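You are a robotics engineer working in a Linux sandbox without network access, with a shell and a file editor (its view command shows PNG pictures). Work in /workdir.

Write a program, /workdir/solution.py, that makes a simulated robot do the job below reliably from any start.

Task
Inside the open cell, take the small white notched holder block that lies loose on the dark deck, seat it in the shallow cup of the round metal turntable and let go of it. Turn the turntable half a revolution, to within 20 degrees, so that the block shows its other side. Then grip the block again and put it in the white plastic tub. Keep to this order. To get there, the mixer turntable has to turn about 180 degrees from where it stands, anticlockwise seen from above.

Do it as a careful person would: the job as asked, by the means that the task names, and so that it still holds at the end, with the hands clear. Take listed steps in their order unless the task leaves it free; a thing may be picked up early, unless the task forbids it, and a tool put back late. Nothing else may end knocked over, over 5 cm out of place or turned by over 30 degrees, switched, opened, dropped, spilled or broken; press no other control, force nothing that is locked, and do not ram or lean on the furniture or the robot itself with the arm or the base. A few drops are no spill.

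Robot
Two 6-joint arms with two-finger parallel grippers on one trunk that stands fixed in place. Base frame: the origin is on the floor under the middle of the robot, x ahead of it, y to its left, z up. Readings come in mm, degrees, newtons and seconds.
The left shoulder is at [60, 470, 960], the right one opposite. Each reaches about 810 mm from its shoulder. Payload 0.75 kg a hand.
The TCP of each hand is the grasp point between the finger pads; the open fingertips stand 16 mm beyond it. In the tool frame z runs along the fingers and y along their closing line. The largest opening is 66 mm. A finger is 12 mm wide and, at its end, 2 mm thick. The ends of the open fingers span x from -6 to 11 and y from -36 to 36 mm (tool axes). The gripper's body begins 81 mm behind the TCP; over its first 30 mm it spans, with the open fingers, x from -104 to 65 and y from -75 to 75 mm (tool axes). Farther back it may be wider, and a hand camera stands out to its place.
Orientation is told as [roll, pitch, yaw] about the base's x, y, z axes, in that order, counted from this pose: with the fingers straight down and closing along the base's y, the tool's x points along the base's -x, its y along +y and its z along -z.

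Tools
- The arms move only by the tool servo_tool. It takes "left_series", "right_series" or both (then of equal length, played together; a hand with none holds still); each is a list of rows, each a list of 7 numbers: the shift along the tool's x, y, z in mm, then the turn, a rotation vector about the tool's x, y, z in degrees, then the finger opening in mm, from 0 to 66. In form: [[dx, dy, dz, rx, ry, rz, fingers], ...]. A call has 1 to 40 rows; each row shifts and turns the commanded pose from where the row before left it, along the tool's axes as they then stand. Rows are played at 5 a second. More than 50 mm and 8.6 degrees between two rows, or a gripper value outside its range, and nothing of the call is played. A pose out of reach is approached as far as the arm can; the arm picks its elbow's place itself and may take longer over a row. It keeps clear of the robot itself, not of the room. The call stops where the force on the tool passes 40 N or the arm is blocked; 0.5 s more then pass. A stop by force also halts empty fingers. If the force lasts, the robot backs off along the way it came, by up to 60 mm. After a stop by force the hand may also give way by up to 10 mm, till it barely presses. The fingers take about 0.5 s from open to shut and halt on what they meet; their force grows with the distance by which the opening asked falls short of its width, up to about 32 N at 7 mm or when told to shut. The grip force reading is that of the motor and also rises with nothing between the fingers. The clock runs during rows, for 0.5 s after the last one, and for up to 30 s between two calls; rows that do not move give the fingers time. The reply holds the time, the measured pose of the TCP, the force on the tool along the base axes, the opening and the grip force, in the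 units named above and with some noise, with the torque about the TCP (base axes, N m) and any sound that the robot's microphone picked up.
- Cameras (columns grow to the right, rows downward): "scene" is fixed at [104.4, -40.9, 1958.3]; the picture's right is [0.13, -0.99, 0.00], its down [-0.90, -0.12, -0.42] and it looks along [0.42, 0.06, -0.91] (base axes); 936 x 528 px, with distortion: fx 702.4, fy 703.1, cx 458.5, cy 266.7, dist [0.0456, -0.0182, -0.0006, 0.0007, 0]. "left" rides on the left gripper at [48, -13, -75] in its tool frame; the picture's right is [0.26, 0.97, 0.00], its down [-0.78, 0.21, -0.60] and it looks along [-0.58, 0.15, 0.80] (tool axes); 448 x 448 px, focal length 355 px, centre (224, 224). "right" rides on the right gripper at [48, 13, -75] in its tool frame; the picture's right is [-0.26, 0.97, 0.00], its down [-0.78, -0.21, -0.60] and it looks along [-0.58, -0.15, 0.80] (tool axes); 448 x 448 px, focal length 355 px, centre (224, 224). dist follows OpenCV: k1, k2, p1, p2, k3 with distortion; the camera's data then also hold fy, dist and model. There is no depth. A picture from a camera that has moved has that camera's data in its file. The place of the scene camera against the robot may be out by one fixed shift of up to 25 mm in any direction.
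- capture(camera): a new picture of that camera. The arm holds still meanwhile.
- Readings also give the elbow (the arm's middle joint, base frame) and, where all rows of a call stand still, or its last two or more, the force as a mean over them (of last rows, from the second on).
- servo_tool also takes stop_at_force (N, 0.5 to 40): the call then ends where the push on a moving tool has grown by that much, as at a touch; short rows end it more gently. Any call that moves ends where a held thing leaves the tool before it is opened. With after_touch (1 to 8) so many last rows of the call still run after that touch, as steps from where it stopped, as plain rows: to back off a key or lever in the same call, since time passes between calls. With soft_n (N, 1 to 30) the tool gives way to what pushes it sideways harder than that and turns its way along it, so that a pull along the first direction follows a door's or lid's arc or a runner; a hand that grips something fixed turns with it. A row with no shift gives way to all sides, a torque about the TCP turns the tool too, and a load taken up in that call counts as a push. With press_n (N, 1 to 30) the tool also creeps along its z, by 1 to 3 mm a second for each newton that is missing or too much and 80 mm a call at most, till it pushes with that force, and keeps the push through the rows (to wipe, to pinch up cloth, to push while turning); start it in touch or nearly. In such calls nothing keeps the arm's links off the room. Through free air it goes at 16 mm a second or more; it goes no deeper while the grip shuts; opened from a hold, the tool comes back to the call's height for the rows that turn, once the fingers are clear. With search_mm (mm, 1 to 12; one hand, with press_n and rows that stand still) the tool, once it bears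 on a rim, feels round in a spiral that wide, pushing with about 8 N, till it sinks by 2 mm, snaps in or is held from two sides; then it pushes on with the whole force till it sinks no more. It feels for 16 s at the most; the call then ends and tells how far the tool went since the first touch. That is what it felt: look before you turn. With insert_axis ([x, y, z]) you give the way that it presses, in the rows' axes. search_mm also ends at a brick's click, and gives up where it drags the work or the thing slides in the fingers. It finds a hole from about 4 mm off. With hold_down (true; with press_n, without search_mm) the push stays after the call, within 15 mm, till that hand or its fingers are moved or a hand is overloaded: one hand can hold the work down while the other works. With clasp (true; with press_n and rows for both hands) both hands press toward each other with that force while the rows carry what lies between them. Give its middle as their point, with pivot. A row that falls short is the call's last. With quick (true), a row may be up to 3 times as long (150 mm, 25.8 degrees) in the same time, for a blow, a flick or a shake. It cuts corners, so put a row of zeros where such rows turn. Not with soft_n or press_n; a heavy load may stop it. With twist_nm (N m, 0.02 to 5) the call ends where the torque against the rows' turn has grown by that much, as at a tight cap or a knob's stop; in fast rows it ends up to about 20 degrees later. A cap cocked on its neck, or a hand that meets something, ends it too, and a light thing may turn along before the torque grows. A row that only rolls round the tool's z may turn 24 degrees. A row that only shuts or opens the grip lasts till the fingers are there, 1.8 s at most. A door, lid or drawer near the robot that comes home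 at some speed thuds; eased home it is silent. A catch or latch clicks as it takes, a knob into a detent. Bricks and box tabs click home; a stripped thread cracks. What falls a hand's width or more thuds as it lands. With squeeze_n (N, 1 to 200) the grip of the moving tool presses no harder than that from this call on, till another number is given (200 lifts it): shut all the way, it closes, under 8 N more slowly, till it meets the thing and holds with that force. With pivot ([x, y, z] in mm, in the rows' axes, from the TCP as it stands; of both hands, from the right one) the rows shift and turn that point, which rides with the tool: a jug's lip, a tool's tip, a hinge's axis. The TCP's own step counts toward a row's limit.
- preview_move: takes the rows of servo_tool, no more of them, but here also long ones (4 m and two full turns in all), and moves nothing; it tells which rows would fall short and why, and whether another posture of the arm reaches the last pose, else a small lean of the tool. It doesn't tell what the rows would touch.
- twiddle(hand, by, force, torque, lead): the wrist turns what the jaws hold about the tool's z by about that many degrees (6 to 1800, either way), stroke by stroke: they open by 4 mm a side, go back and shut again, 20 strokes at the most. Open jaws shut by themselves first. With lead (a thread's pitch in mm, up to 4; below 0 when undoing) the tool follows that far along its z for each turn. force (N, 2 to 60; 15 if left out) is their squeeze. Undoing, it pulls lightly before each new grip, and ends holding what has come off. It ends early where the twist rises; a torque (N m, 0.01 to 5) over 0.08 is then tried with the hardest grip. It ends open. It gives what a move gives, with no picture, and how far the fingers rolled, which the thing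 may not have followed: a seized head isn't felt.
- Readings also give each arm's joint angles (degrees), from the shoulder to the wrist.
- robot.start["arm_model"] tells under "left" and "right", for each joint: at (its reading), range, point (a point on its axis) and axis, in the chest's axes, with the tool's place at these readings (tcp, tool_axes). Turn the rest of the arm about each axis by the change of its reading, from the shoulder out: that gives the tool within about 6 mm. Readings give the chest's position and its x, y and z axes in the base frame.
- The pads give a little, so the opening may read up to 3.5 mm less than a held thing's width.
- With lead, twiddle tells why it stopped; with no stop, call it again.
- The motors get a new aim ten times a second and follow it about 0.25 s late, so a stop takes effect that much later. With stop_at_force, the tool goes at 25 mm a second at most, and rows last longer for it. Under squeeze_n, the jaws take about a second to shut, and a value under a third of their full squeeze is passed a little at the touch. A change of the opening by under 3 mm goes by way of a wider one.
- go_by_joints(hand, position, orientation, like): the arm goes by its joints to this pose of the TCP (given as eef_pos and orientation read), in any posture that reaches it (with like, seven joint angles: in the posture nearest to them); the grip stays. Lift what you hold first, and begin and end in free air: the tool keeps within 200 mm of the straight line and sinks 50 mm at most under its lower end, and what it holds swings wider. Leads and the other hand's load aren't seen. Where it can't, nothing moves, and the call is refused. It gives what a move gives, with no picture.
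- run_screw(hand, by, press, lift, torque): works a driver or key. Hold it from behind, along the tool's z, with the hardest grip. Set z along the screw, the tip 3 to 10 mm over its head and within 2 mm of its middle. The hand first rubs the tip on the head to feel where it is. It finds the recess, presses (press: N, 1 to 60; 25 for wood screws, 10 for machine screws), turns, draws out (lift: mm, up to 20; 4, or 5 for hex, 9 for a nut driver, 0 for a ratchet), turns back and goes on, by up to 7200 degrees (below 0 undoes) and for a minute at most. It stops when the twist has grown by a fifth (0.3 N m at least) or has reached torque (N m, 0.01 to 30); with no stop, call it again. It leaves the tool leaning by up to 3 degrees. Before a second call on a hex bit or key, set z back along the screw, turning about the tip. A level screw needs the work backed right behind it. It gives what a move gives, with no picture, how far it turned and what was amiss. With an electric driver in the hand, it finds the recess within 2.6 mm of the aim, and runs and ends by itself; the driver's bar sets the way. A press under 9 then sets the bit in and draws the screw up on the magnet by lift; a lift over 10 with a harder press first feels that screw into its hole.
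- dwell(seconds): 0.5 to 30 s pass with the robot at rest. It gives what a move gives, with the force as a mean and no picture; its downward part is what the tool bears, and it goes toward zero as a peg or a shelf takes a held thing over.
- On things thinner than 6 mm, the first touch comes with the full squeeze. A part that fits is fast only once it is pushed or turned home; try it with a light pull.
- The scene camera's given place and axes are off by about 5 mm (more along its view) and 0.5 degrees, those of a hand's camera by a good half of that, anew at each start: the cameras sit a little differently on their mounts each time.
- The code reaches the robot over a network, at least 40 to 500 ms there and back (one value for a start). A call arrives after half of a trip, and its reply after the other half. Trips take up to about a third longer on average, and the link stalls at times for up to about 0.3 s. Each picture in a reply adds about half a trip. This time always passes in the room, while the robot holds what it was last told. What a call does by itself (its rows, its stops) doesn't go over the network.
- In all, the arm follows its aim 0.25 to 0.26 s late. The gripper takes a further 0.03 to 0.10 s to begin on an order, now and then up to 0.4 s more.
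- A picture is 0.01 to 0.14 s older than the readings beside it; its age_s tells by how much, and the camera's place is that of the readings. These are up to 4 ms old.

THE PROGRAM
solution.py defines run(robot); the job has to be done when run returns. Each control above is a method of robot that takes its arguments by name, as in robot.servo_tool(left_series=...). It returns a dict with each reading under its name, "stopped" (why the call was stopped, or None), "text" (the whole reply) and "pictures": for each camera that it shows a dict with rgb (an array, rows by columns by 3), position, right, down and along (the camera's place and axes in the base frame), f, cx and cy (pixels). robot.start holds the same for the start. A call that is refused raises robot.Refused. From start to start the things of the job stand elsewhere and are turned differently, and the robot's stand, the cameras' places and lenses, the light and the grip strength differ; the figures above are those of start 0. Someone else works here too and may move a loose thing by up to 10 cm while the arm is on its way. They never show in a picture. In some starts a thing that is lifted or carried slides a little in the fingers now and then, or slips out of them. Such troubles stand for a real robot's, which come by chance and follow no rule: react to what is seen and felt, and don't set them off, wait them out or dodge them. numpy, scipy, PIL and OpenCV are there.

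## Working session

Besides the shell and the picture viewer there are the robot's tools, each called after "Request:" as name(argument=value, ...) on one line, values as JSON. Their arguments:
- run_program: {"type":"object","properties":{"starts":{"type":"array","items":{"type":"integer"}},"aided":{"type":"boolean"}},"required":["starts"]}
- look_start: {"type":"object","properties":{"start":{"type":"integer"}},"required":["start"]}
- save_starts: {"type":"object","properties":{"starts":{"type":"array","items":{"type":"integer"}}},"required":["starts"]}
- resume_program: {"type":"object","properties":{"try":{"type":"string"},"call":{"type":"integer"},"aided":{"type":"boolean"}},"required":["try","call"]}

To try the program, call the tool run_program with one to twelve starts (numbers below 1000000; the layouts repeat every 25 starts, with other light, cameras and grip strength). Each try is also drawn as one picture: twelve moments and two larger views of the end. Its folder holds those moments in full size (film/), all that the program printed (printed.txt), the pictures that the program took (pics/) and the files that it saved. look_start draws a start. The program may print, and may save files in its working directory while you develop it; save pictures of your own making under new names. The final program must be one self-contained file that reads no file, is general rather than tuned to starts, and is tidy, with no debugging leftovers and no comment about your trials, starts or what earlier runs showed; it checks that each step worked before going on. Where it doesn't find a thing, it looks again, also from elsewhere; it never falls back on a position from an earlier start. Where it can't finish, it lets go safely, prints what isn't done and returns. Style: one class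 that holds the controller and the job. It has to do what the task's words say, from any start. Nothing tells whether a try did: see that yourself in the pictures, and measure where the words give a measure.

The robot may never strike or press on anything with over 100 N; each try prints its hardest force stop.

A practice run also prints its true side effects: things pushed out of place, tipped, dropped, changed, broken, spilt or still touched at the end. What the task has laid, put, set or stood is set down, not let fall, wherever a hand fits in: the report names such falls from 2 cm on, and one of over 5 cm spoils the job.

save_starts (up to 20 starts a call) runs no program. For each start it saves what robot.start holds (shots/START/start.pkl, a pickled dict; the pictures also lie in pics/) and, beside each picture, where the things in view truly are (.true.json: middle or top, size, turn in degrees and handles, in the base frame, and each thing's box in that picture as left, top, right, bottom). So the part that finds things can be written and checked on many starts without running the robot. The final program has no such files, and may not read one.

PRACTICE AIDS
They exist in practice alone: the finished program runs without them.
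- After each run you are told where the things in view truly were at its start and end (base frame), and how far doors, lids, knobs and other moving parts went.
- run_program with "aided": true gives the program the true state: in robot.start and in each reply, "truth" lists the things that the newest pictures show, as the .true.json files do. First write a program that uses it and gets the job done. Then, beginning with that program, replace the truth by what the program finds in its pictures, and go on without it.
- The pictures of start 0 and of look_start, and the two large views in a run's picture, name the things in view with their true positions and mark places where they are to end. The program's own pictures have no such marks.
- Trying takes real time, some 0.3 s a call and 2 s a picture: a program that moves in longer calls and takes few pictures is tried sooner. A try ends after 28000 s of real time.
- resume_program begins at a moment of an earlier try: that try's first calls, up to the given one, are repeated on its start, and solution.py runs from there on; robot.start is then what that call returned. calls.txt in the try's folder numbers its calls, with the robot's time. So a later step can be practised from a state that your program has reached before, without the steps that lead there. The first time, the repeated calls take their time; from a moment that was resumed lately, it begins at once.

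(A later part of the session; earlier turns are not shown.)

```bash
cd /workdir; ls; cat exp_base.py; cat geo.py; cat cal.py
```

```text
cal.py
cal1.pkl
cal1.py
cal2.pkl
cal2.py
cal3.pkl
cal3.py
cal4.py
crop.py
exp1.py
exp2.py
exp3.py
exp4.py
exp_base.py
fing.py
fr.py
geo.py
mont.py
pics
rect.py
runs
shots
solution.py
start0
tab.py
v
import numpy as np, pickle, json
from scipy.spatial.transform import Rotation as Rot
R0=np.diag([-1.,1,-1])
def rv(v): return Rot.from_rotvec(np.asarray(v,float),degrees=True).as_matrix()
def log(R): return Rot.from_matrix(R).as_rotvec(degrees=True)
def ori(o): return Rot.from_euler('xyz',o,degrees=True).as_matrix()@R0
SH={'left':np.array([60.,470,960]),'right':np.array([60.,-470,960])}
def handR(hand,p,tilt,yaw):
    d=np.asarray(p)[:2]-SH[hand][:2]; a=np.arctan2(d[1],d[0])
    return rv(np.array([np.sin(a),-np.cos(a),0])*tilt)@rv([0,0,yaw])@R0
def ik(h,p,R):
    sg=-1 if h=='left' else 1
    w=p-199.7*R[:,2]-SH[h]; a=np.arctan2(w[1],w[0]); r=np.hypot(w[0],w[1]); d=np.hypot(r,w[2])
    L1,L2=np.hypot(300,60),300.; o=np.arctan2(60,300)
    b=np.arccos(np.clip((d*d-L1*L1-L2*L2)/(2*L1*L2),-1,1))
    u=np.arctan2(r,w[2])-np.arctan2(L2*np.sin(b),L1+L2*np.cos(b))
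    f=u+b; ra=np.array([np.cos(a),np.sin(a),0]); n=np.array([-np.sin(a),np.cos(a),0])
    fz=np.sin(f)*ra+np.cos(f)*np.array([0,0,1]); fx=np.cross(n,fz)
    M=np.array([fx,n,fz])@R
    q5=np.arctan2(M[1,2],M[0,2]); q6=np.arccos(M[2,2]); q7=np.arctan2(M[2,1],-M[2,0])
    return np.degrees([sg*a,u-o,b+o,sg*q5,q6,sg*q7])
class E:
    def __init__(s,robot):
        s.r=robot; s.last=robot.start; s.g={'left':66,'right':66}; s.log=[]
        s.cmd={h:s.pose(h) for h in SH}
    def pose(s,h): return np.array(s.last[h+'_eef_pos']),ori(s.last[h+'_orientation'])
    def rec(s,tag,r):
        s.last={**s.last,**r}; s.log.append((tag,{k:v for k,v in r.items() if k!='text'},{h:(s.cmd[h][0].copy(),s.cmd[h][1].copy()) for h in SH}))
    def go(s,h,p,R,g=None,step=30,astep=6,hold=1,**kw):
        p=np.asarray(p,float); p0,Ra=s.cmd[h]
        if g is not None: s.g[h]=g
        w=log(Ra.T@R); n=int(max(1,np.ceil(np.linalg.norm(p-p0)/step),np.ceil(np.linalg.norm(w)/astep)))
        rows=[]
        for i in range(n):
            Ri=Ra@rv(w*i/n); rows.append([*map(float,Ri.T@(p-p0)/n),*map(float,w/n),s.g[h]])
        rows+=[[0,0,0,0,0,0,s.g[h]]]*hold
        s.cmd[h]=(p,R)
        for i in range(0,len(rows),40):
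            r=s.r.servo_tool(**{h+'_series':rows[i:i+40]},**kw)
            if r['stopped']: break
        s.rec('go',r); pm,Rm=s.pose(h)
        q=np.array(r[h+'_joint angles'])[[0,1,3,4,5,6]]; qc=ik(h,p,R)
        print('t',r['t'],p.round(0),'e',(pm-p).round(1),log(Rm@R.T).round(1),'F',np.round(r[h+'_wrist_force']),'q',q,'dq',(q-qc).round(1),(r['stopped'] or '')[:70])
        if r['stopped']: s.cmd[h]=(pm,Rm)
        return r
    def cap(s,c):
        r=s.r.capture(camera=c); s.rec('cap',r); return r
    def save(s): pickle.dump(s.log,open('log.pkl','wb'))
def fk(h,q):
    sg=-1 if h=='left' else 1
    a=sg*q[0]; Z=rv([0,0,a]); U=Z@rv([0,q[1],0]); F=Z@rv([0,q[1]+q[2],0])
    R=F@rv([0,0,sg*q[3]])@rv([0,q[4],0])@rv([0,0,sg*q[5]])
    return SH[h]+U@[60,0,300]+F@[0,0,300]+199.7*R[:,2],R
def gq(e,h,q1,g=None,step=20,astep=7,hold=2,quiet=True):
    if g is not None: e.g[h]=g
    for k in range(4):
        q0=ik(h,*e.cmd[h]); d=np.asarray(q1)-q0
        P=[fk(h,q0+d*t) for t in np.linspace(0,1,21)]
        n=int(np.ceil(20*max(max(np.linalg.norm(b[0]-a[0])/step,np.linalg.norm(log(a[1].T@b[1]))/astep) for a,b in zip(P,P[1:]))))
        P=[e.cmd[h]]+[fk(h,q0+d*t) for t in np.linspace(0,1,max(n,1)+1)[1:]]
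        rows=[[*map(float,a[1].T@(b[0]-a[0])),*map(float,log(a[1].T@b[1])),e.g[h]] for a,b in zip(P,P[1:])]+[[0,0,0,0,0,0,e.g[h]]]*hold
        e.cmd[h]=P[-1]
        for i in range(0,len(rows),40):
            r=e.r.servo_tool(**{h+'_series':rows[i:i+40]})
            if r['stopped']: break
        e.rec('go',r)
        qm=ik(h,*e.pose(h))
        if not quiet or r['stopped']: print(h,'t',r['t'],'q',qm.round(1),'dq',(qm-q1).round(1),'F',np.round(r[h+'_wrist_force']),(r['stopped'] or '')[:300])
        if not r['stopped']: return r
        e.cmd[h]=e.pose(h); step=step/2
import pickle,json,cv2,numpy as np
def load(s):
    d=pickle.load(open(f'shots/{s}/start.pkl','rb'))
    T={t['name']:t for t in json.load(open(f'shots/{s}/pics/000_scene.true.json'))['things']}
    return d,T
def proj(p,P):
    P=np.asarray(P,float)
    R=np.array([p['right'],p['down'],p['along']])
    q=(P-np.array(p['position']))@R.T
    x=q[...,0]/q[...,2]; y=q[...,1]/q[...,2]
    if 'dist' in p:
        k1,k2,p1,p2,k3=p['dist']; r2=x*x+y*y; f=1+k1*r2+k2*r2*r2+k3*r2**3
        x,y=x*f+2*p1*x*y+p2*(r2+2*x*x), y*f+p1*(r2+2*y*y)+2*p2*x*y
    return np.stack([p['f']*x+p['cx'],p.get('fy',p['f'])*y+p['cy']],-1)
def ray(p,uv):
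    uv=np.asarray(uv,float).reshape(-1,2)
    K=np.array([[p['f'],0,p['cx']],[0,p.get('fy',p['f']),p['cy']],[0,0,1]])
    n=cv2.undistortPoints(uv[:,None],K,np.array(p.get('dist',np.zeros(5)),float))[:,0]
    R=np.array([p['right'],p['down'],p['along']])
    return np.c_[n,np.ones(len(n))]@R
def onplane(p,uv,z):
    r=ray(p,uv); c=np.array(p['position'])
    return c+r*((z-c[2])/r[:,2])[:,None]
from geo import *
from scipy.spatial.transform import Rotation as Rot
from scipy.optimize import least_squares
def rv(v): return Rot.from_rotvec(np.asarray(v,float),degrees=True).as_matrix()
def log(R): return Rot.from_matrix(R).as_rotvec(degrees=True)
AX=np.array([-0.23,0.03,0.97]); AX/=np.linalg.norm(AX)
def basis(ax):
    a=np.cross([0,1,0],ax); a/=np.linalg.norm(a); return np.array([a,np.cross(ax,a),ax]).T
def circ(c,B,r,h,a): return c+(np.stack([r*np.cos(a),r*np.sin(a),h+0*a],-1))@B.T
def camR(p):
    U,_,V=np.linalg.svd(np.array([p['right'],p['down'],p['along']],float).T); return U@V
CAM={'left':np.array([48,-13,-75.]),'right':np.array([48,13,-75.])}
def toolof(p,h):
    s=1 if h=='left' else -1
    al=-CAM[h]; al=np.array([-0.5735,0.1553*s,0.8043]); ri=np.array([0.2614*s,0.9652,0]); al/=np.linalg.norm(al); ri-=al*(ri@al); ri/=np.linalg.norm(ri)
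    Rc=np.array([ri,np.cross(al,ri),al]).T
    R=camR(p)@Rc.T; return np.array(p['position'])-R@CAM[h],R
def moved(p,x,piv):
    D=rv(x[3:6]); R=D@camR(p); q=dict(p); q['position']=piv+x[:3]+D@(np.array(p['position'])-piv); q['right'],q['down'],q['along']=R.T; return q
def measure(g,uv,n,rng,pol,mask=None):
    t=np.arange(-rng-1,rng+1.01,0.5); tn=np.c_[-n[:,1],n[:,0]]
    prof=0
    for o in (-1.5,0,1.5):
        P=(uv[:,None]+o*tn[:,None]+n[:,None]*t[None,:,None]).astype(np.float32)
        prof=prof+cv2.remap(g,P[...,0],P[...,1],cv2.INTER_LINEAR,borderValue=np.nan)/3
    d=(prof[:,2:]-prof[:,:-2]); t=t[1:-1]
    d=np.where(pol[:,None]==0,np.abs(d),d*pol[:,None]); ok=np.isfinite(d).all(1); d=np.nan_to_num(d)
    k=np.argmax((d*np.exp(-0.5*(t/rng)**2))[:,1:-1],1)+1; i=np.arange(len(k))
    a,b,c=d[i,k-1],d[i,k],d[i,k+1]; ok&=(b>=a)&(b>=c)&(b>3)
    return t[k]+0.25*(a-c)/np.minimum(a-2*b+c,-1e-6),ok,b
def gray(p,h=None):
    g=cv2.GaussianBlur(p['rgb'].astype(np.float32).mean(2),(0,0),0.7)
    if h:
        m=np.zeros(g.shape,np.uint8)
        for poly in ([(0,105),(114,103),(112,150),(0,380)],[(338,160),(448,205),(448,448),(365,448),(318,200)]):
            poly=np.array(poly)
            if h=='right': poly[:,0]=448-poly[:,0]
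            cv2.fillPoly(m,[poly],1)
        g[m>0]=np.nan
    return g
```

```bash
cd /workdir; cat tab.py; python3 tab.py; cat exp3.py; cat mont.py; cat shots/0/pics/000_left.true.json
```

```text
import pickle,json,sys,os
for s in sorted(map(int,os.listdir('shots'))):
    d=pickle.load(open(f'shots/{s}/start.pkl','rb'))
    T={t['name']:t for t in json.load(open(f'shots/{s}/pics/000_scene.true.json'))['things']}
    b=T.get('large syringe holder'); c=T.get('mixer cup'); m=T.get('mixer turntable'); t=T.get('plastic tub'); dr=T.get('loading door')
    print(s,'B',b and (b['centre'],b['size'],b['yaw']),'C',c and (c['top'],c['size'][0],c['yaw']),m and (m['axis'],m['pivot'],m['now']),'T',t and (t['centre'],t['size'],t['yaw']))
    print('     L',d['left_eef_pos'],d['left_orientation'],'R',d['right_eef_pos'],'cam',d['pictures']['scene']['position'],d['pictures']['scene']['f'],'door',dr and (dr['centre'],dr['pivot'],dr['now']),[k for k in T if k not in ('large syringe holder','mixer cup','mixer turntable','plastic tub','loading door','loading door lock','loading door handle','folded wipe')])
0 B ([501.0, 220.0, 916.0], [60.0, 35.0, 32.0], -158.0) C ([592.0, 134.0, 936.0], 124.0, -90.0) ([-0.23, 0.03, 0.97], [595.0, 134.0, 926.0], -0.0) T ([553.0, -162.0, 944.0], [160.0, 110.0, 88.0], -11.0)
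     L [301.0, 186.7, 1174.5] [0.5, 0.5, -0.1] R [227.8, -642.1, 1158.3] cam [ 104.4  -40.9 1958.3] 702.4 door ([364.0, -886.0, 1422.0], [344.0, -1403.0, 0.0], 0.0) []
1 B ([484.0, 302.0, 916.0], [60.0, 35.0, 32.0], 136.0) C ([592.0, 184.0, 936.0], 124.0, -90.0) ([-0.23, 0.03, 0.97], [595.0, 184.0, 926.0], -0.0) T ([547.0, -6.0, 944.0], [160.0, 110.0, 88.0], 62.0)
     L [303.9, 287.5, 1176.2] [0.2, 0.4, 0.0] R [228.3, -641.9, 1158.2] cam [-211.   181.3 1732.4] 702.4 door ([364.0, -836.0, 1422.0], [344.0, -1353.0, 0.0], 0.0) ['bottle holder']
2 B ([437.0, 194.0, 916.0], [60.0, 35.0, 32.0], 55.0) C ([592.0, 184.0, 936.0], 124.0, -90.0) ([-0.23, 0.03, 0.97], [595.0, 184.0, 926.0], -0.0) T ([570.0, -161.0, 944.0], [160.0, 110.0, 88.0], 161.0)
     L [291.3, 202.4, 1199.8] [0.5, 0.4, -0.1] R [228.1, -642.4, 1157.9] cam [ -91.3  599.8 1946.4] 702.4 door ([364.0, -836.0, 1422.0], [344.0, -1353.0, 0.0], 0.0) []
3 B ([433.0, 266.0, 916.0], [60.0, 35.0, 32.0], 75.0) C ([542.0, 184.0, 936.0], 124.0, -90.0) ([-0.23, 0.03, 0.97], [545.0, 184.0, 926.0], -0.0) T ([450.0, -14.0, 944.0], [160.0, 110.0, 88.0], 42.0)
     L [272.8, 227.0, 1197.9] [0.5, 0.3, 0.0] R [227.0, -642.3, 1157.9] cam [ -13.2  575.1 2071.3] 702.4 door ([314.0, -836.0, 1422.0], [294.0, -1353.0, 0.0], 0.0) ['bottle holder']
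4 B ([376.0, 222.0, 916.0], [60.0, 35.0, 32.0], -6.0) C ([542.0, 134.0, 936.0], 124.0, -90.0) ([-0.23, 0.03, 0.97], [545.0, 134.0, 926.0], -0.0) T ([511.0, -25.0, 944.0], [160.0, 110.0, 88.0], 20.0)
     L [272.7, 227.3, 1175.4] [0.4, 0.3, 0.0] R [227.3, -642.5, 1157.4] cam [-116.3  156.  1790.5] 702.4 door ([314.0, -886.0, 1422.0], [294.0, -1403.0, 0.0], 0.0) []
5 B ([488.0, 234.0, 916.0], [60.0, 35.0, 32.0], 173.0) C ([592.0, 184.0, 936.0], 124.0, -90.0) ([-0.23, 0.03, 0.97], [595.0, 184.0, 926.0], -0.0) T ([456.0, -25.0, 944.0], [160.0, 110.0, 88.0], 58.0)
     L [301.1, 291.3, 1175.8] [0.3, 0.3, 0.0] R [228.0, -642.1, 1158.0] cam [  72.   591.4 2075.9] 702.4 door ([364.0, -836.0, 1422.0], [344.0, -1353.0, 0.0], 0.0) []
6 B ([463.0, 197.0, 916.0], [60.0, 35.0, 32.0], -108.0) C ([592.0, 184.0, 936.0], 124.0, -90.0) ([-0.23, 0.03, 0.97], [595.0, 184.0, 926.0], -0.0) T ([462.0, -63.0, 944.0], [160.0, 110.0, 88.0], 92.0)
     L [288.0, 206.7, 1175.3] [0.5, 0.4, 0.0] R [227.9, -642.3, 1158.5] cam [ 100.2 -706.6 1795.9] 702.4 door ([364.0, -836.0, 1422.0], [344.0, -1353.0, 0.0], 0.0) []
7 B ([444.0, 159.0, 916.0], [60.0, 35.0, 32.0], 41.0) C ([542.0, 134.0, 936.0], 124.0, -90.0) ([-0.23, 0.03, 0.97], [545.0, 134.0, 926.0], -0.0) T ([497.0, -81.0, 944.0], [160.0, 110.0, 88.0], -146.0)
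     L [254.8, 138.7, 1174.6] [0.6, 0.4, -0.1] R [226.5, -641.0, 1158.1] cam [ 192.   343.1 1759.3] 702.4 door ([314.0, -886.0, 1422.0], [294.0, -1403.0, 0.0], 0.0) []
8 B ([395.0, 253.0, 916.0], [60.0, 35.0, 32.0], -134.0) C ([542.0, 134.0, 936.0], 124.0, -90.0) ([-0.23, 0.03, 0.97], [545.0, 134.0, 926.0], -0.0) T ([413.0, -140.0, 944.0], [160.0, 110.0, 88.0], 160.0)
     L [271.5, 227.7, 1175.8] [0.3, 0.3, 0.0] R [227.1, -642.1, 1157.7] cam [  52.4  573.9 2090.5] 702.4 door ([314.0, -886.0, 1422.0], [294.0, -1403.0, 0.0], 0.0) []
9 B ([414.0, 172.0, 916.0], [60.0, 35.0, 32.0], -63.0) C ([592.0, 134.0, 936.0], 124.0, -90.0) ([-0.23, 0.03, 0.97], [595.0, 134.0, 926.0], -0.0) T ([484.0, -105.0, 944.0], [160.0, 110.0, 88.0], 63.0)
     L [307.0, 177.7, 1174.8] [0.5, 0.4, 0.0] R [227.7, -642.8, 1157.7] cam [  47.   562.9 2002.9] 702.4 door ([364.0, -886.0, 1422.0], [344.0, -1403.0, 0.0], 0.0) []
10 B ([521.0, 201.0, 916.0], [60.0, 35.0, 32.0], -32.0) C ([642.0, 134.0, 936.0], 124.0, -90.0) ([-0.23, 0.03, 0.97], [645.0, 134.0, 926.0], -0.0) T ([662.0, -231.0, 944.0], [160.0, 110.0, 88.0], -12.0)
     L [289.5, 204.3, 1174.8] [0.5, 0.5, -0.1] R [285.9, -552.1, 1158.3] cam [ 789.1  504.9 1614.5] 590.8 door ([414.0, -886.0, 1422.0], [394.0, -1403.0, 0.0], 0.0) []
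11 B ([458.0, 409.0, 916.0], [60.0, 35.0, 32.0], 29.0) C ([592.0, 184.0, 936.0], 124.0, -90.0) ([-0.23, 0.03, 0.97], [595.0, 184.0, 926.0], -0.0) T ([551.0, -111.0, 944.0], [160.0, 110.0, 88.0], -117.0)
     L [292.1, 201.0, 1175.9] [0.4, 0.3, -0.1] R [227.7, -642.5, 1157.9] cam [ 170.8  550.7 1827.2] 484.9 door ([364.0, -836.0, 1422.0], [344.0, -1353.0, 0.0], 0.0) []
12 B ([484.0, 87.0, 916.0], [60.0, 35.0, 32.0], 24.0) C ([592.0, 84.0, 936.0], 124.0, -90.0) ([-0.23, 0.03, 0.97], [595.0, 84.0, 926.0], -0.0) T ([655.0, -58.0, 944.0], [160.0, 110.0, 88.0], 98.0)
     L [296.4, 194.8, 1175.6] [0.4, 0.3, 0.0] R [227.7, -642.7, 1158.0] cam [ 125.1  225.5 1824.2] 702.4 door ([364.0, -936.0, 1422.0], [344.0, -1453.0, 0.0], 0.0) []
13 B ([419.0, 203.0, 916.0], [60.0, 35.0, 32.0], 59.0) C ([592.0, 184.0, 936.0], 124.0, -90.0) ([-0.23, 0.03, 0.97], [595.0, 184.0, 926.0], -0.0) T ([703.0, -120.0, 944.0], [160.0, 110.0, 88.0], -68.0)
     L [282.9, 213.9, 1175.4] [0.4, 0.4, 0.0] R [227.8, -642.1, 1158.7] cam [ 147.4  442.1 1711.9] 543.0 door ([364.0, -836.0, 1422.0], [344.0, -1353.0, 0.0], 0.0) []
14 B ([456.0, 357.0, 916.0], [60.0, 35.0, 32.0], 126.0) C ([592.0, 134.0, 936.0], 124.0, -90.0) ([-0.23, 0.03, 0.97], [595.0, 134.0, 926.0], -0.0) T ([501.0, -185.0, 944.0], [160.0, 110.0, 88.0], -105.0)
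     L [300.8, 187.6, 1174.8] [0.5, 0.4, -0.1] R [227.7, -642.7, 1158.3] cam [ 117.5  418.3 1866.6] 526.7 door ([364.0, -886.0, 1422.0], [344.0, -1403.0, 0.0], 0.0) []
15 B ([360.0, 213.0, 916.0], [60.0, 35.0, 32.0], 121.0) C ([542.0, 184.0, 936.0], 124.0, -90.0) ([-0.23, 0.03, 0.97], [545.0, 184.0, 926.0], -0.0) T ([437.0, -86.0, 944.0], [160.0, 110.0, 88.0], 165.0)
     L [311.7, 279.9, 1175.2] [0.4, 0.4, 0.0] R [227.3, -641.9, 1158.4] cam [-211.2  225.7 1687.1] 702.4 door ([314.0, -836.0, 1422.0], [294.0, -1353.0, 0.0], 0.0) ['bottle holder']
16 B ([425.0, 217.0, 916.0], [60.0, 35.0, 32.0], 108.0) C ([542.0, 234.0, 936.0], 124.0, -90.0) ([-0.23, 0.03, 0.97], [545.0, 234.0, 926.0], -0.0) T ([417.0, -33.0, 944.0], [160.0, 110.0, 88.0], -13.0)
     L [284.3, 307.0, 1176.1] [0.1, 0.3, 0.0] R [227.9, -642.1, 1158.3] cam [-111.9  203.8 1801.1] 702.4 door ([314.0, -786.0, 1422.0], [294.0, -1303.0, 0.0], 0.0) ['bottle holder']
17 B ([472.0, 222.0, 916.0], [60.0, 35.0, 32.0], -50.0) C ([592.0, 84.0, 936.0], 124.0, -90.0) ([-0.23, 0.03, 0.97], [595.0, 84.0, 926.0], -0.0) T ([636.0, -102.0, 944.0], [160.0, 110.0, 88.0], -161.0)
     L [291.0, 202.6, 1174.7] [0.5, 0.4, 0.0] R [271.4, -102.4, 1174.4] cam [1091.9  -13.  1593.4] 678.2 door None []
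18 B ([530.0, 239.0, 916.0], [60.0, 35.0, 32.0], -126.0) C ([642.0, 134.0, 936.0], 124.0, -90.0) ([-0.23, 0.03, 0.97], [645.0, 134.0, 926.0], -0.0) T ([549.0, -188.0, 944.0], [160.0, 110.0, 88.0], 6.0)
     L [297.3, 193.6, 1174.7] [0.5, 0.4, 0.0] R [285.8, -551.6, 1158.5] cam [ -16.1 -785.1 2040.9] 673.9 door ([414.0, -886.0, 1422.0], [394.0, -1403.0, 0.0], 0.0) ['bottle holder']
19 B ([436.0, 283.0, 916.0], [60.0, 35.0, 32.0], -72.0) C ([592.0, 184.0, 936.0], 124.0, -90.0) ([-0.23, 0.03, 0.97], [595.0, 184.0, 926.0], -0.0) T ([559.0, 15.0, 944.0], [160.0, 110.0, 88.0], 98.0)
     L [276.3, 222.1, 1175.2] [0.5, 0.4, -0.1] R [227.9, -642.1, 1158.1] cam [ 264.3  501.7 1769.1] 495.0 door ([364.0, -836.0, 1422.0], [344.0, -1353.0, 0.0], 0.0) []
20 B ([452.0, 182.0, 916.0], [60.0, 35.0, 32.0], -4.0) C ([592.0, 184.0, 936.0], 124.0, -90.0) ([-0.23, 0.03, 0.97], [595.0, 184.0, 926.0], -0.0) T ([478.0, -98.0, 944.0], [160.0, 110.0, 88.0], -64.0)
     L [278.6, 219.2, 1175.7] [0.4, 0.3, 0.0] R [227.6, -642.2, 1158.1] cam [ 695.   504.2 1639.7] 562.8 door ([364.0, -836.0, 1422.0], [344.0, -1353.0, 0.0], 0.0) []
21 B ([435.0, 209.0, 916.0], [60.0, 35.0, 32.0], 175.0) C ([542.0, 184.0, 936.0], 124.0, -90.0) ([-0.23, 0.03, 0.97], [545.0, 184.0, 926.0], -0.0) T ([504.0, 41.0, 944.0], [160.0, 110.0, 88.0], -180.0)
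     L [303.0, 288.9, 1176.0] [0.3, 0.4, -0.1] R [227.3, -642.2, 1158.0] cam [-203.2  227.1 1688.7] 702.4 door ([314.0, -836.0, 1422.0], [294.0, -1353.0, 0.0], 0.0) []
22 B ([431.0, 296.0, 916.0], [60.0, 35.0, 32.0], 171.0) C ([542.0, 234.0, 936.0], 124.0, -90.0) ([-0.23, 0.03, 0.97], [545.0, 234.0, 926.0], -0.0) T ([480.0, -80.0, 944.0], [160.0, 110.0, 88.0], -1.0)
     L [303.9, 288.5, 1175.8] [0.3, 0.4, 0.0] R [227.6, -641.6, 1158.5] cam [  33.   658.6 2039. ] 702.4 door ([314.0, -786.0, 1422.0], [294.0, -1303.0, 0.0], 0.0) []
23 B ([512.0, 304.0, 916.0], [60.0, 35.0, 32.0], -172.0) C ([692.0, 84.0, 936.0], 124.0, -90.0) ([-0.23, 0.03, 0.97], [695.0, 84.0, 926.0], -0.0) T ([721.0, -153.0, 944.0], [160.0, 110.0, 88.0], -143.0)
     L [301.1, 187.1, 1175.0] [0.5, 0.5, -0.1] R [300.5, -470.3, 1158.6] cam [-121.7  584.9 1931.3] 702.4 door None []
24 B ([501.0, 248.0, 916.0], [60.0, 35.0, 32.0], 43.0) C ([592.0, 184.0, 936.0], 124.0, -90.0) ([-0.23, 0.03, 0.97], [595.0, 184.0, 926.0], -0.0) T ([483.0, -48.0, 944.0], [160.0, 110.0, 88.0], -138.0)
     L [267.3, 232.9, 1175.8] [0.4, 0.3, 0.0] R [227.8, -641.8, 1158.3] cam [ 222.6  429.6 1788. ] 541.6 door ([364.0, -836.0, 1422.0], [344.0, -1353.0, 0.0], 0.0) []
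25 B ([501.0, 220.0, 916.0], [60.0, 35.0, 32.0], -158.0) C ([592.0, 134.0, 936.0], 124.0, -90.0) ([-0.23, 0.03, 0.97], [595.0, 134.0, 926.0], -0.0) T ([553.0, -162.0, 944.0], [160.0, 110.0, 88.0], -11.0)
     L [289.5, 204.1, 1175.2] [0.4, 0.4, -0.1] R [227.9, -642.0, 1158.1] cam [-107.   489.6 2030.9] 702.4 door ([364.0, -886.0, 1422.0], [344.0, -1403.0, 0.0], 0.0) []
26 B ([484.0, 302.0, 916.0], [60.0, 35.0, 32.0], 136.0) C ([592.0, 184.0, 936.0], 124.0, -90.0) ([-0.23, 0.03, 0.97], [595.0, 184.0, 926.0], -0.0) T ([547.0, -6.0, 944.0], [160.0, 110.0, 88.0], 62.0)
     L [275.3, 222.5, 1175.6] [0.3, 0.5, -0.1] R [228.0, -642.3, 1158.1] cam [-122.   730.  1898.8] 702.4 door ([364.0, -836.0, 1422.0], [344.0, -1353.0, 0.0], 0.0) []
27 B ([437.0, 194.0, 916.0], [60.0, 35.0, 32.0], 55.0) C ([592.0, 184.0, 936.0], 124.0, -90.0) ([-0.23, 0.03, 0.97], [595.0, 184.0, 926.0], -0.0) T ([570.0, -161.0, 944.0], [160.0, 110.0, 88.0], 161.0)
     L [269.7, 230.3, 1175.4] [0.4, 0.4, 0.0] R [228.1, -642.2, 1158.0] cam [1063.3  182.7 1650. ] 674.9 door ([364.0, -836.0, 1422.0], [344.0, -1353.0, 0.0], 0.0) []
28 B ([433.0, 266.0, 916.0], [60.0, 35.0, 32.0], 75.0) C ([542.0, 184.0, 936.0], 124.0, -90.0) ([-0.23, 0.03, 0.97], [545.0, 184.0, 926.0], -0.0) T ([450.0, -14.0, 944.0], [160.0, 110.0, 88.0], 42.0)
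     L [269.7, 230.6, 1175.8] [0.4, 0.3, 0.0] R [227.0, -642.3, 1158.1] cam [-469.8  771.3 2202.3] 702.4 door ([314.0, -836.0, 1422.0], [294.0, -1353.0, 0.0], 0.0) ['bottle holder']
29 B ([376.0, 222.0, 916.0], [60.0, 35.0, 32.0], -6.0) C ([542.0, 134.0, 936.0], 124.0, -90.0) ([-0.23, 0.03, 0.97], [545.0, 134.0, 926.0], -0.0) T ([511.0, -25.0, 944.0], [160.0, 110.0, 88.0], 20.0)
     L [280.8, 217.1, 1175.7] [0.4, 0.3, 0.0] R [227.5, -642.5, 1157.4] cam [ 114.3  416.5 1726. ] 647.4 door ([314.0, -886.0, 1422.0], [294.0, -1403.0, 0.0], 0.0) []
30 B ([488.0, 234.0, 916.0], [60.0, 35.0, 32.0], 173.0) C ([592.0, 184.0, 936.0], 124.0, -90.0) ([-0.23, 0.03, 0.97], [595.0, 184.0, 926.0], -0.0) T ([456.0, -25.0, 944.0], [160.0, 110.0, 88.0], 58.0)
     L [293.9, 198.9, 1175.2] [0.4, 0.3, -0.1] R [228.0, -642.1, 1158.0] cam [ 705.4  536.7 1603.8] 587.2 door ([364.0, -836.0, 1422.0], [344.0, -1353.0, 0.0], 0.0) []
31 B ([463.0, 197.0, 916.0], [60.0, 35.0, 32.0], -108.0) C ([592.0, 184.0, 936.0], 124.0, -90.0) ([-0.23, 0.03, 0.97], [595.0, 184.0, 926.0], -0.0) T ([462.0, -63.0, 944.0], [160.0, 110.0, 88.0], 92.0)
     L [284.2, 211.9, 1175.5] [0.4, 0.3, 0.0] R [228.0, -642.3, 1158.8] cam [  68.8  417.6 1683. ] 665.0 door ([364.0, -836.0, 1422.0], [344.0, -1353.0, 0.0], 0.0) []
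32 B ([444.0, 159.0, 916.0], [60.0, 35.0, 32.0], 41.0) C ([542.0, 134.0, 936.0], 124.0, -90.0) ([-0.23, 0.03, 0.97], [545.0, 134.0, 926.0], -0.0) T ([497.0, -81.0, 944.0], [160.0, 110.0, 88.0], -146.0)
     L [274.2, 224.3, 1175.1] [0.4, 0.4, -0.1] R [227.4, -641.9, 1158.6] cam [  43.8 -699.2 1776.1] 702.4 door ([314.0, -886.0, 1422.0], [294.0, -1403.0, 0.0], 0.0) []
33 B ([395.0, 253.0, 916.0], [60.0, 35.0, 32.0], -134.0) C ([542.0, 134.0, 936.0], 124.0, -90.0) ([-0.23, 0.03, 0.97], [545.0, 134.0, 926.0], -0.0) T ([413.0, -140.0, 944.0], [160.0, 110.0, 88.0], 160.0)
     L [291.0, 202.4, 1175.6] [0.4, 0.4, -0.1] R [227.1, -642.2, 1157.7] cam [ -46.4  657.8 1977.7] 702.4 door ([314.0, -886.0, 1422.0], [294.0, -1403.0, 0.0], 0.0) []
34 B ([414.0, 172.0, 916.0], [60.0, 35.0, 32.0], -63.0) C ([592.0, 134.0, 936.0], 124.0, -90.0) ([-0.23, 0.03, 0.97], [595.0, 134.0, 926.0], -0.0) T ([484.0, -105.0, 944.0], [160.0, 110.0, 88.0], 63.0)
     L [252.5, 143.2, 1175.0] [0.5, 0.3, 0.0] R [227.5, -642.7, 1157.9] cam [ 693.1  456.6 1617.2] 519.8 door ([364.0, -886.0, 1422.0], [344.0, -1403.0, 0.0], 0.0) []
35 B ([521.0, 201.0, 916.0], [60.0, 35.0, 32.0], -32.0) C ([642.0, 134.0, 936.0], 124.0, -90.0) ([-0.23, 0.03, 0.97], [645.0, 134.0, 926.0], -0.0) T ([662.0, -231.0, 944.0], [160.0, 110.0, 88.0], -12.0)
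     L [258.6, 130.9, 1174.6] [0.5, 0.4, -0.1] R [286.0, -552.0, 1158.5] cam [ 392.7  406.2 1770. ] 521.4 door ([414.0, -886.0, 1422.0], [394.0, -1403.0, 0.0], 0.0) []
36 B ([458.0, 409.0, 916.0], [60.0, 35.0, 32.0], 29.0) C ([592.0, 184.0, 936.0], 124.0, -90.0) ([-0.23, 0.03, 0.97], [595.0, 184.0, 926.0], -0.0) T ([551.0, -111.0, 944.0], [160.0, 110.0, 88.0], -117.0)
     L [279.1, 217.9, 1175.9] [0.4, 0.3, -0.1] R [227.6, -642.5, 1158.0] cam [ -33.7  574.5 2186.5] 702.4 door ([364.0, -836.0, 1422.0], [344.0, -1353.0, 0.0], 0.0) []
37 B ([484.0, 87.0, 916.0], [60.0, 35.0, 32.0], 24.0) C ([592.0, 84.0, 936.0], 124.0, -90.0) ([-0.23, 0.03, 0.97], [595.0, 84.0, 926.0], -0.0) T ([655.0, -58.0, 944.0], [160.0, 110.0, 88.0], 98.0)
     L [262.4, 123.8, 1174.8] [0.5, 0.3, -0.1] R [271.5, -102.0, 1174.3] cam [ 930.4 -219.6 1649.9] 595.6 door None []
38 B ([419.0, 203.0, 916.0], [60.0, 35.0, 32.0], 59.0) C ([592.0, 184.0, 936.0], 124.0, -90.0) ([-0.23, 0.03, 0.97], [595.0, 184.0, 926.0], -0.0) T ([703.0, -120.0, 944.0], [160.0, 110.0, 88.0], -68.0)
     L [268.7, 231.4, 1176.1] [0.4, 0.3, 0.0] R [228.0, -641.9, 1158.7] cam [ 254.9  390.4 1807.7] 526.6 door ([364.0, -836.0, 1422.0], [344.0, -1353.0, 0.0], 0.0) []
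39 B ([456.0, 357.0, 916.0], [60.0, 35.0, 32.0], 126.0) C ([592.0, 134.0, 936.0], 124.0, -90.0) ([-0.23, 0.03, 0.97], [595.0, 134.0, 926.0], -0.0) T ([501.0, -185.0, 944.0], [160.0, 110.0, 88.0], -105.0)
     L [283.4, 212.7, 1174.9] [0.5, 0.4, -0.1] R [227.7, -642.9, 1158.3] cam [ 126.4  415.5 1872.3] 521.4 door ([364.0, -886.0, 1422.0], [344.0, -1403.0, 0.0], 0.0) []
def lookpose(h,tgt,dist,elev,az,roll):
    s=1 if h=='left' else -1
    al=np.array([-0.5735,0.1553*s,0.8043]); ri=np.array([0.2614*s,0.9652,0]); al/=np.linalg.norm(al); ri-=al*(ri@al); ri/=np.linalg.norm(ri)
    Rc=np.array([ri,np.cross(al,ri),al]).T
    a=rv([0,0,az])@np.array([np.cos(np.radians(elev)),0,-np.sin(np.radians(elev))]); r=rv([0,0,az])@np.array([0,1.,0])
    C=np.array([r,np.cross(a,r),a]).T@rv([0,0,roll]); R=C@Rc.T
    return tgt-a*dist-R@np.array([48,-13*s,-75]),R
def run(robot):
    e=E(robot); rng=np.random.default_rng(1)
    T={t['name']:t for t in robot.start['truth']}
    cup=np.array(T['mixer cup']['top']); b=np.array(T['large syringe holder']['centre']); tub=np.array(T['plastic tub']['centre'])
    e.rec('start',robot.start)
    def views(h,tgt,n,azs,dists,zmin,amin=-999):
        Q=[]
        for i in range(20000):
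            p,R=lookpose(h,tgt+np.r_[rng.normal(0,15,2),0],rng.uniform(*dists),rng.uniform(35,75),rng.uniform(*azs),rng.uniform(-40,40)); q=ik(h,p,R)
            if p[2]>zmin and 50<q[2]<150 and 25<q[4]<120 and abs(q[3])<50 and abs(q[5])<160 and q[0]>amin and p[0]>cup[0]-260: Q.append(q)
            if len(Q)==n: break
        Q.sort(key=lambda q:q[5])
        for q in Q: gq(e,h,q); e.cap(h)
    h='left'
    views(h,cup+[15,0,0],12,(-60,40),(190,330),1020)
    views(h,b,3,(-100,40),(170,260),1010)
    for g in (45,25,8,0): gq(e,h,ik(h,*e.cmd[h]),g=g,hold=4); e.cap(h)
    e.g[h]=66
    az=np.degrees(np.arctan2(cup[1]-470,cup[0]-60))
    for q4 in (60,45,35,25,18,25,35,45,60):
        gq(e,h,[-az,79-(q4-11.3)/2-11.3,q4,0,135-(79+(q4-11.3)/2),0],step=8,quiet=False); e.cap(h)
    gq(e,h,[10,-10,85,0,100,10])
    h='right'; p,R=e.cmd[h]
    e.go(h,p-[110,0,0],R,step=20)
    gq(e,h,[-60,-46,110,0,116,0]); gq(e,h,[55,-46,110,0,116,0]); e.cap('scene'); gq(e,h,[55,-10,75,0,110,30]); e.cap('right')
    views(h,cup,6,(0,70),(230,380),1060,45)
    views(h,tub+[0,0,30],4,(-40,40),(220,300),1070,40)
    e.cap('scene')
    e.save()
import pickle,sys,cv2,numpy as np
def mont(ims,cols):
    h,w=ims[0].shape[:2]
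    while len(ims)%cols: ims.append(np.zeros_like(ims[0]))
    return np.vstack([np.hstack(ims[i:i+cols]) for i in range(0,len(ims),cols)])
if __name__=='__main__':
    cam=sys.argv[1]; out=sys.argv[2]; cols=int(sys.argv[3]); ss=map(int,sys.argv[4:])
    ims=[]
    for s in ss:
        d=pickle.load(open(f'shots/{s}/start.pkl','rb'))
        im=d['pictures'][cam]['rgb'][:,:,::-1].copy()
        cv2.putText(im,str(s),(5,25),0,0.8,(0,255,0),2)
        ims.append(im)
    cv2.imwrite(out,mont(ims,cols))
{"time_s": 0.0, "things": [{"name": "large syringe holder", "centre": [501.0, 220.0, 916.0], "size": [60.0, 35.0, 32.0], "yaw": -158.0, "tilt": 0, "foot_top_z": [900.0, 932.0], "box": [183, 214, 223, 272]}, {"name": "mixer cup", "top": [592.0, 134.0, 936.0], "size": [124.0, 124.0], "yaw": -90.0}, {"name": "mixer turntable", "centre": [593.0, 134.0, 934.0], "moves": "turns", "axis": [-0.23, 0.03, 0.97], "pivot": [595.0, 134.0, 926.0], "now": -0.0, "shut_open": [0.0, 360.0], "box": [61, 252, 178, 355]}, {"name": "plastic tub", "centre": [553.0, -162.0, 944.0], "size": [160.0, 110.0, 88.0], "yaw": -11.0, "tilt": 0, "foot_top_z": [900.0, 988.0]}, {"name": "folded wipe", "centre": [512.0, -709.0, 1087.0], "corners": [[553.0, -760.0, 1086.0], [554.0, -660.0, 1086.0], [472.0, -661.0, 1086.0], [473.0, -759.0, 1085.0]], "top_z": 1097.0, "own_corners": [[474.0, -659.0, 1085.0], [472.0, -661.0, 1086.0], [472.0, -663.0, 1086.0], [475.0, -661.0, 1087.0]], "lies_open": 0.27}, {"name": "loading door lock", "centre": [379.0, -403.0, 1294.0], "handles": [[329.0, -403.0, 1297.0]], "moves": "turns", "axis": [-1.0, 0.0, 0.0], "pivot": [350.0, -403.0, 1297.0], "now": 90.0, "shut_open": [0.0, 90.0]}, {"name": "loading door handle", "centre": [347.0, -402.0, 1370.0], "handles": [[332.0, -403.0, 1339.0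]], "moves": "turns", "axis": [-1.0, 0.0, 0.0], "pivot": [350.0, -403.0, 1389.0], "now": 0.0, "shut_open": [0.0, 90.0]}, {"name": "loading door", "centre": [364.0, -886.0, 1422.0], "handles": [[332.0, -403.0, 1360.0]], "moves": "turns", "axis": [0.0, 0.0, 1.0], "pivot": [344.0, -1403.0, 0.0], "now": 0.0, "shut_open": [0.0, 100.0]}]}
```

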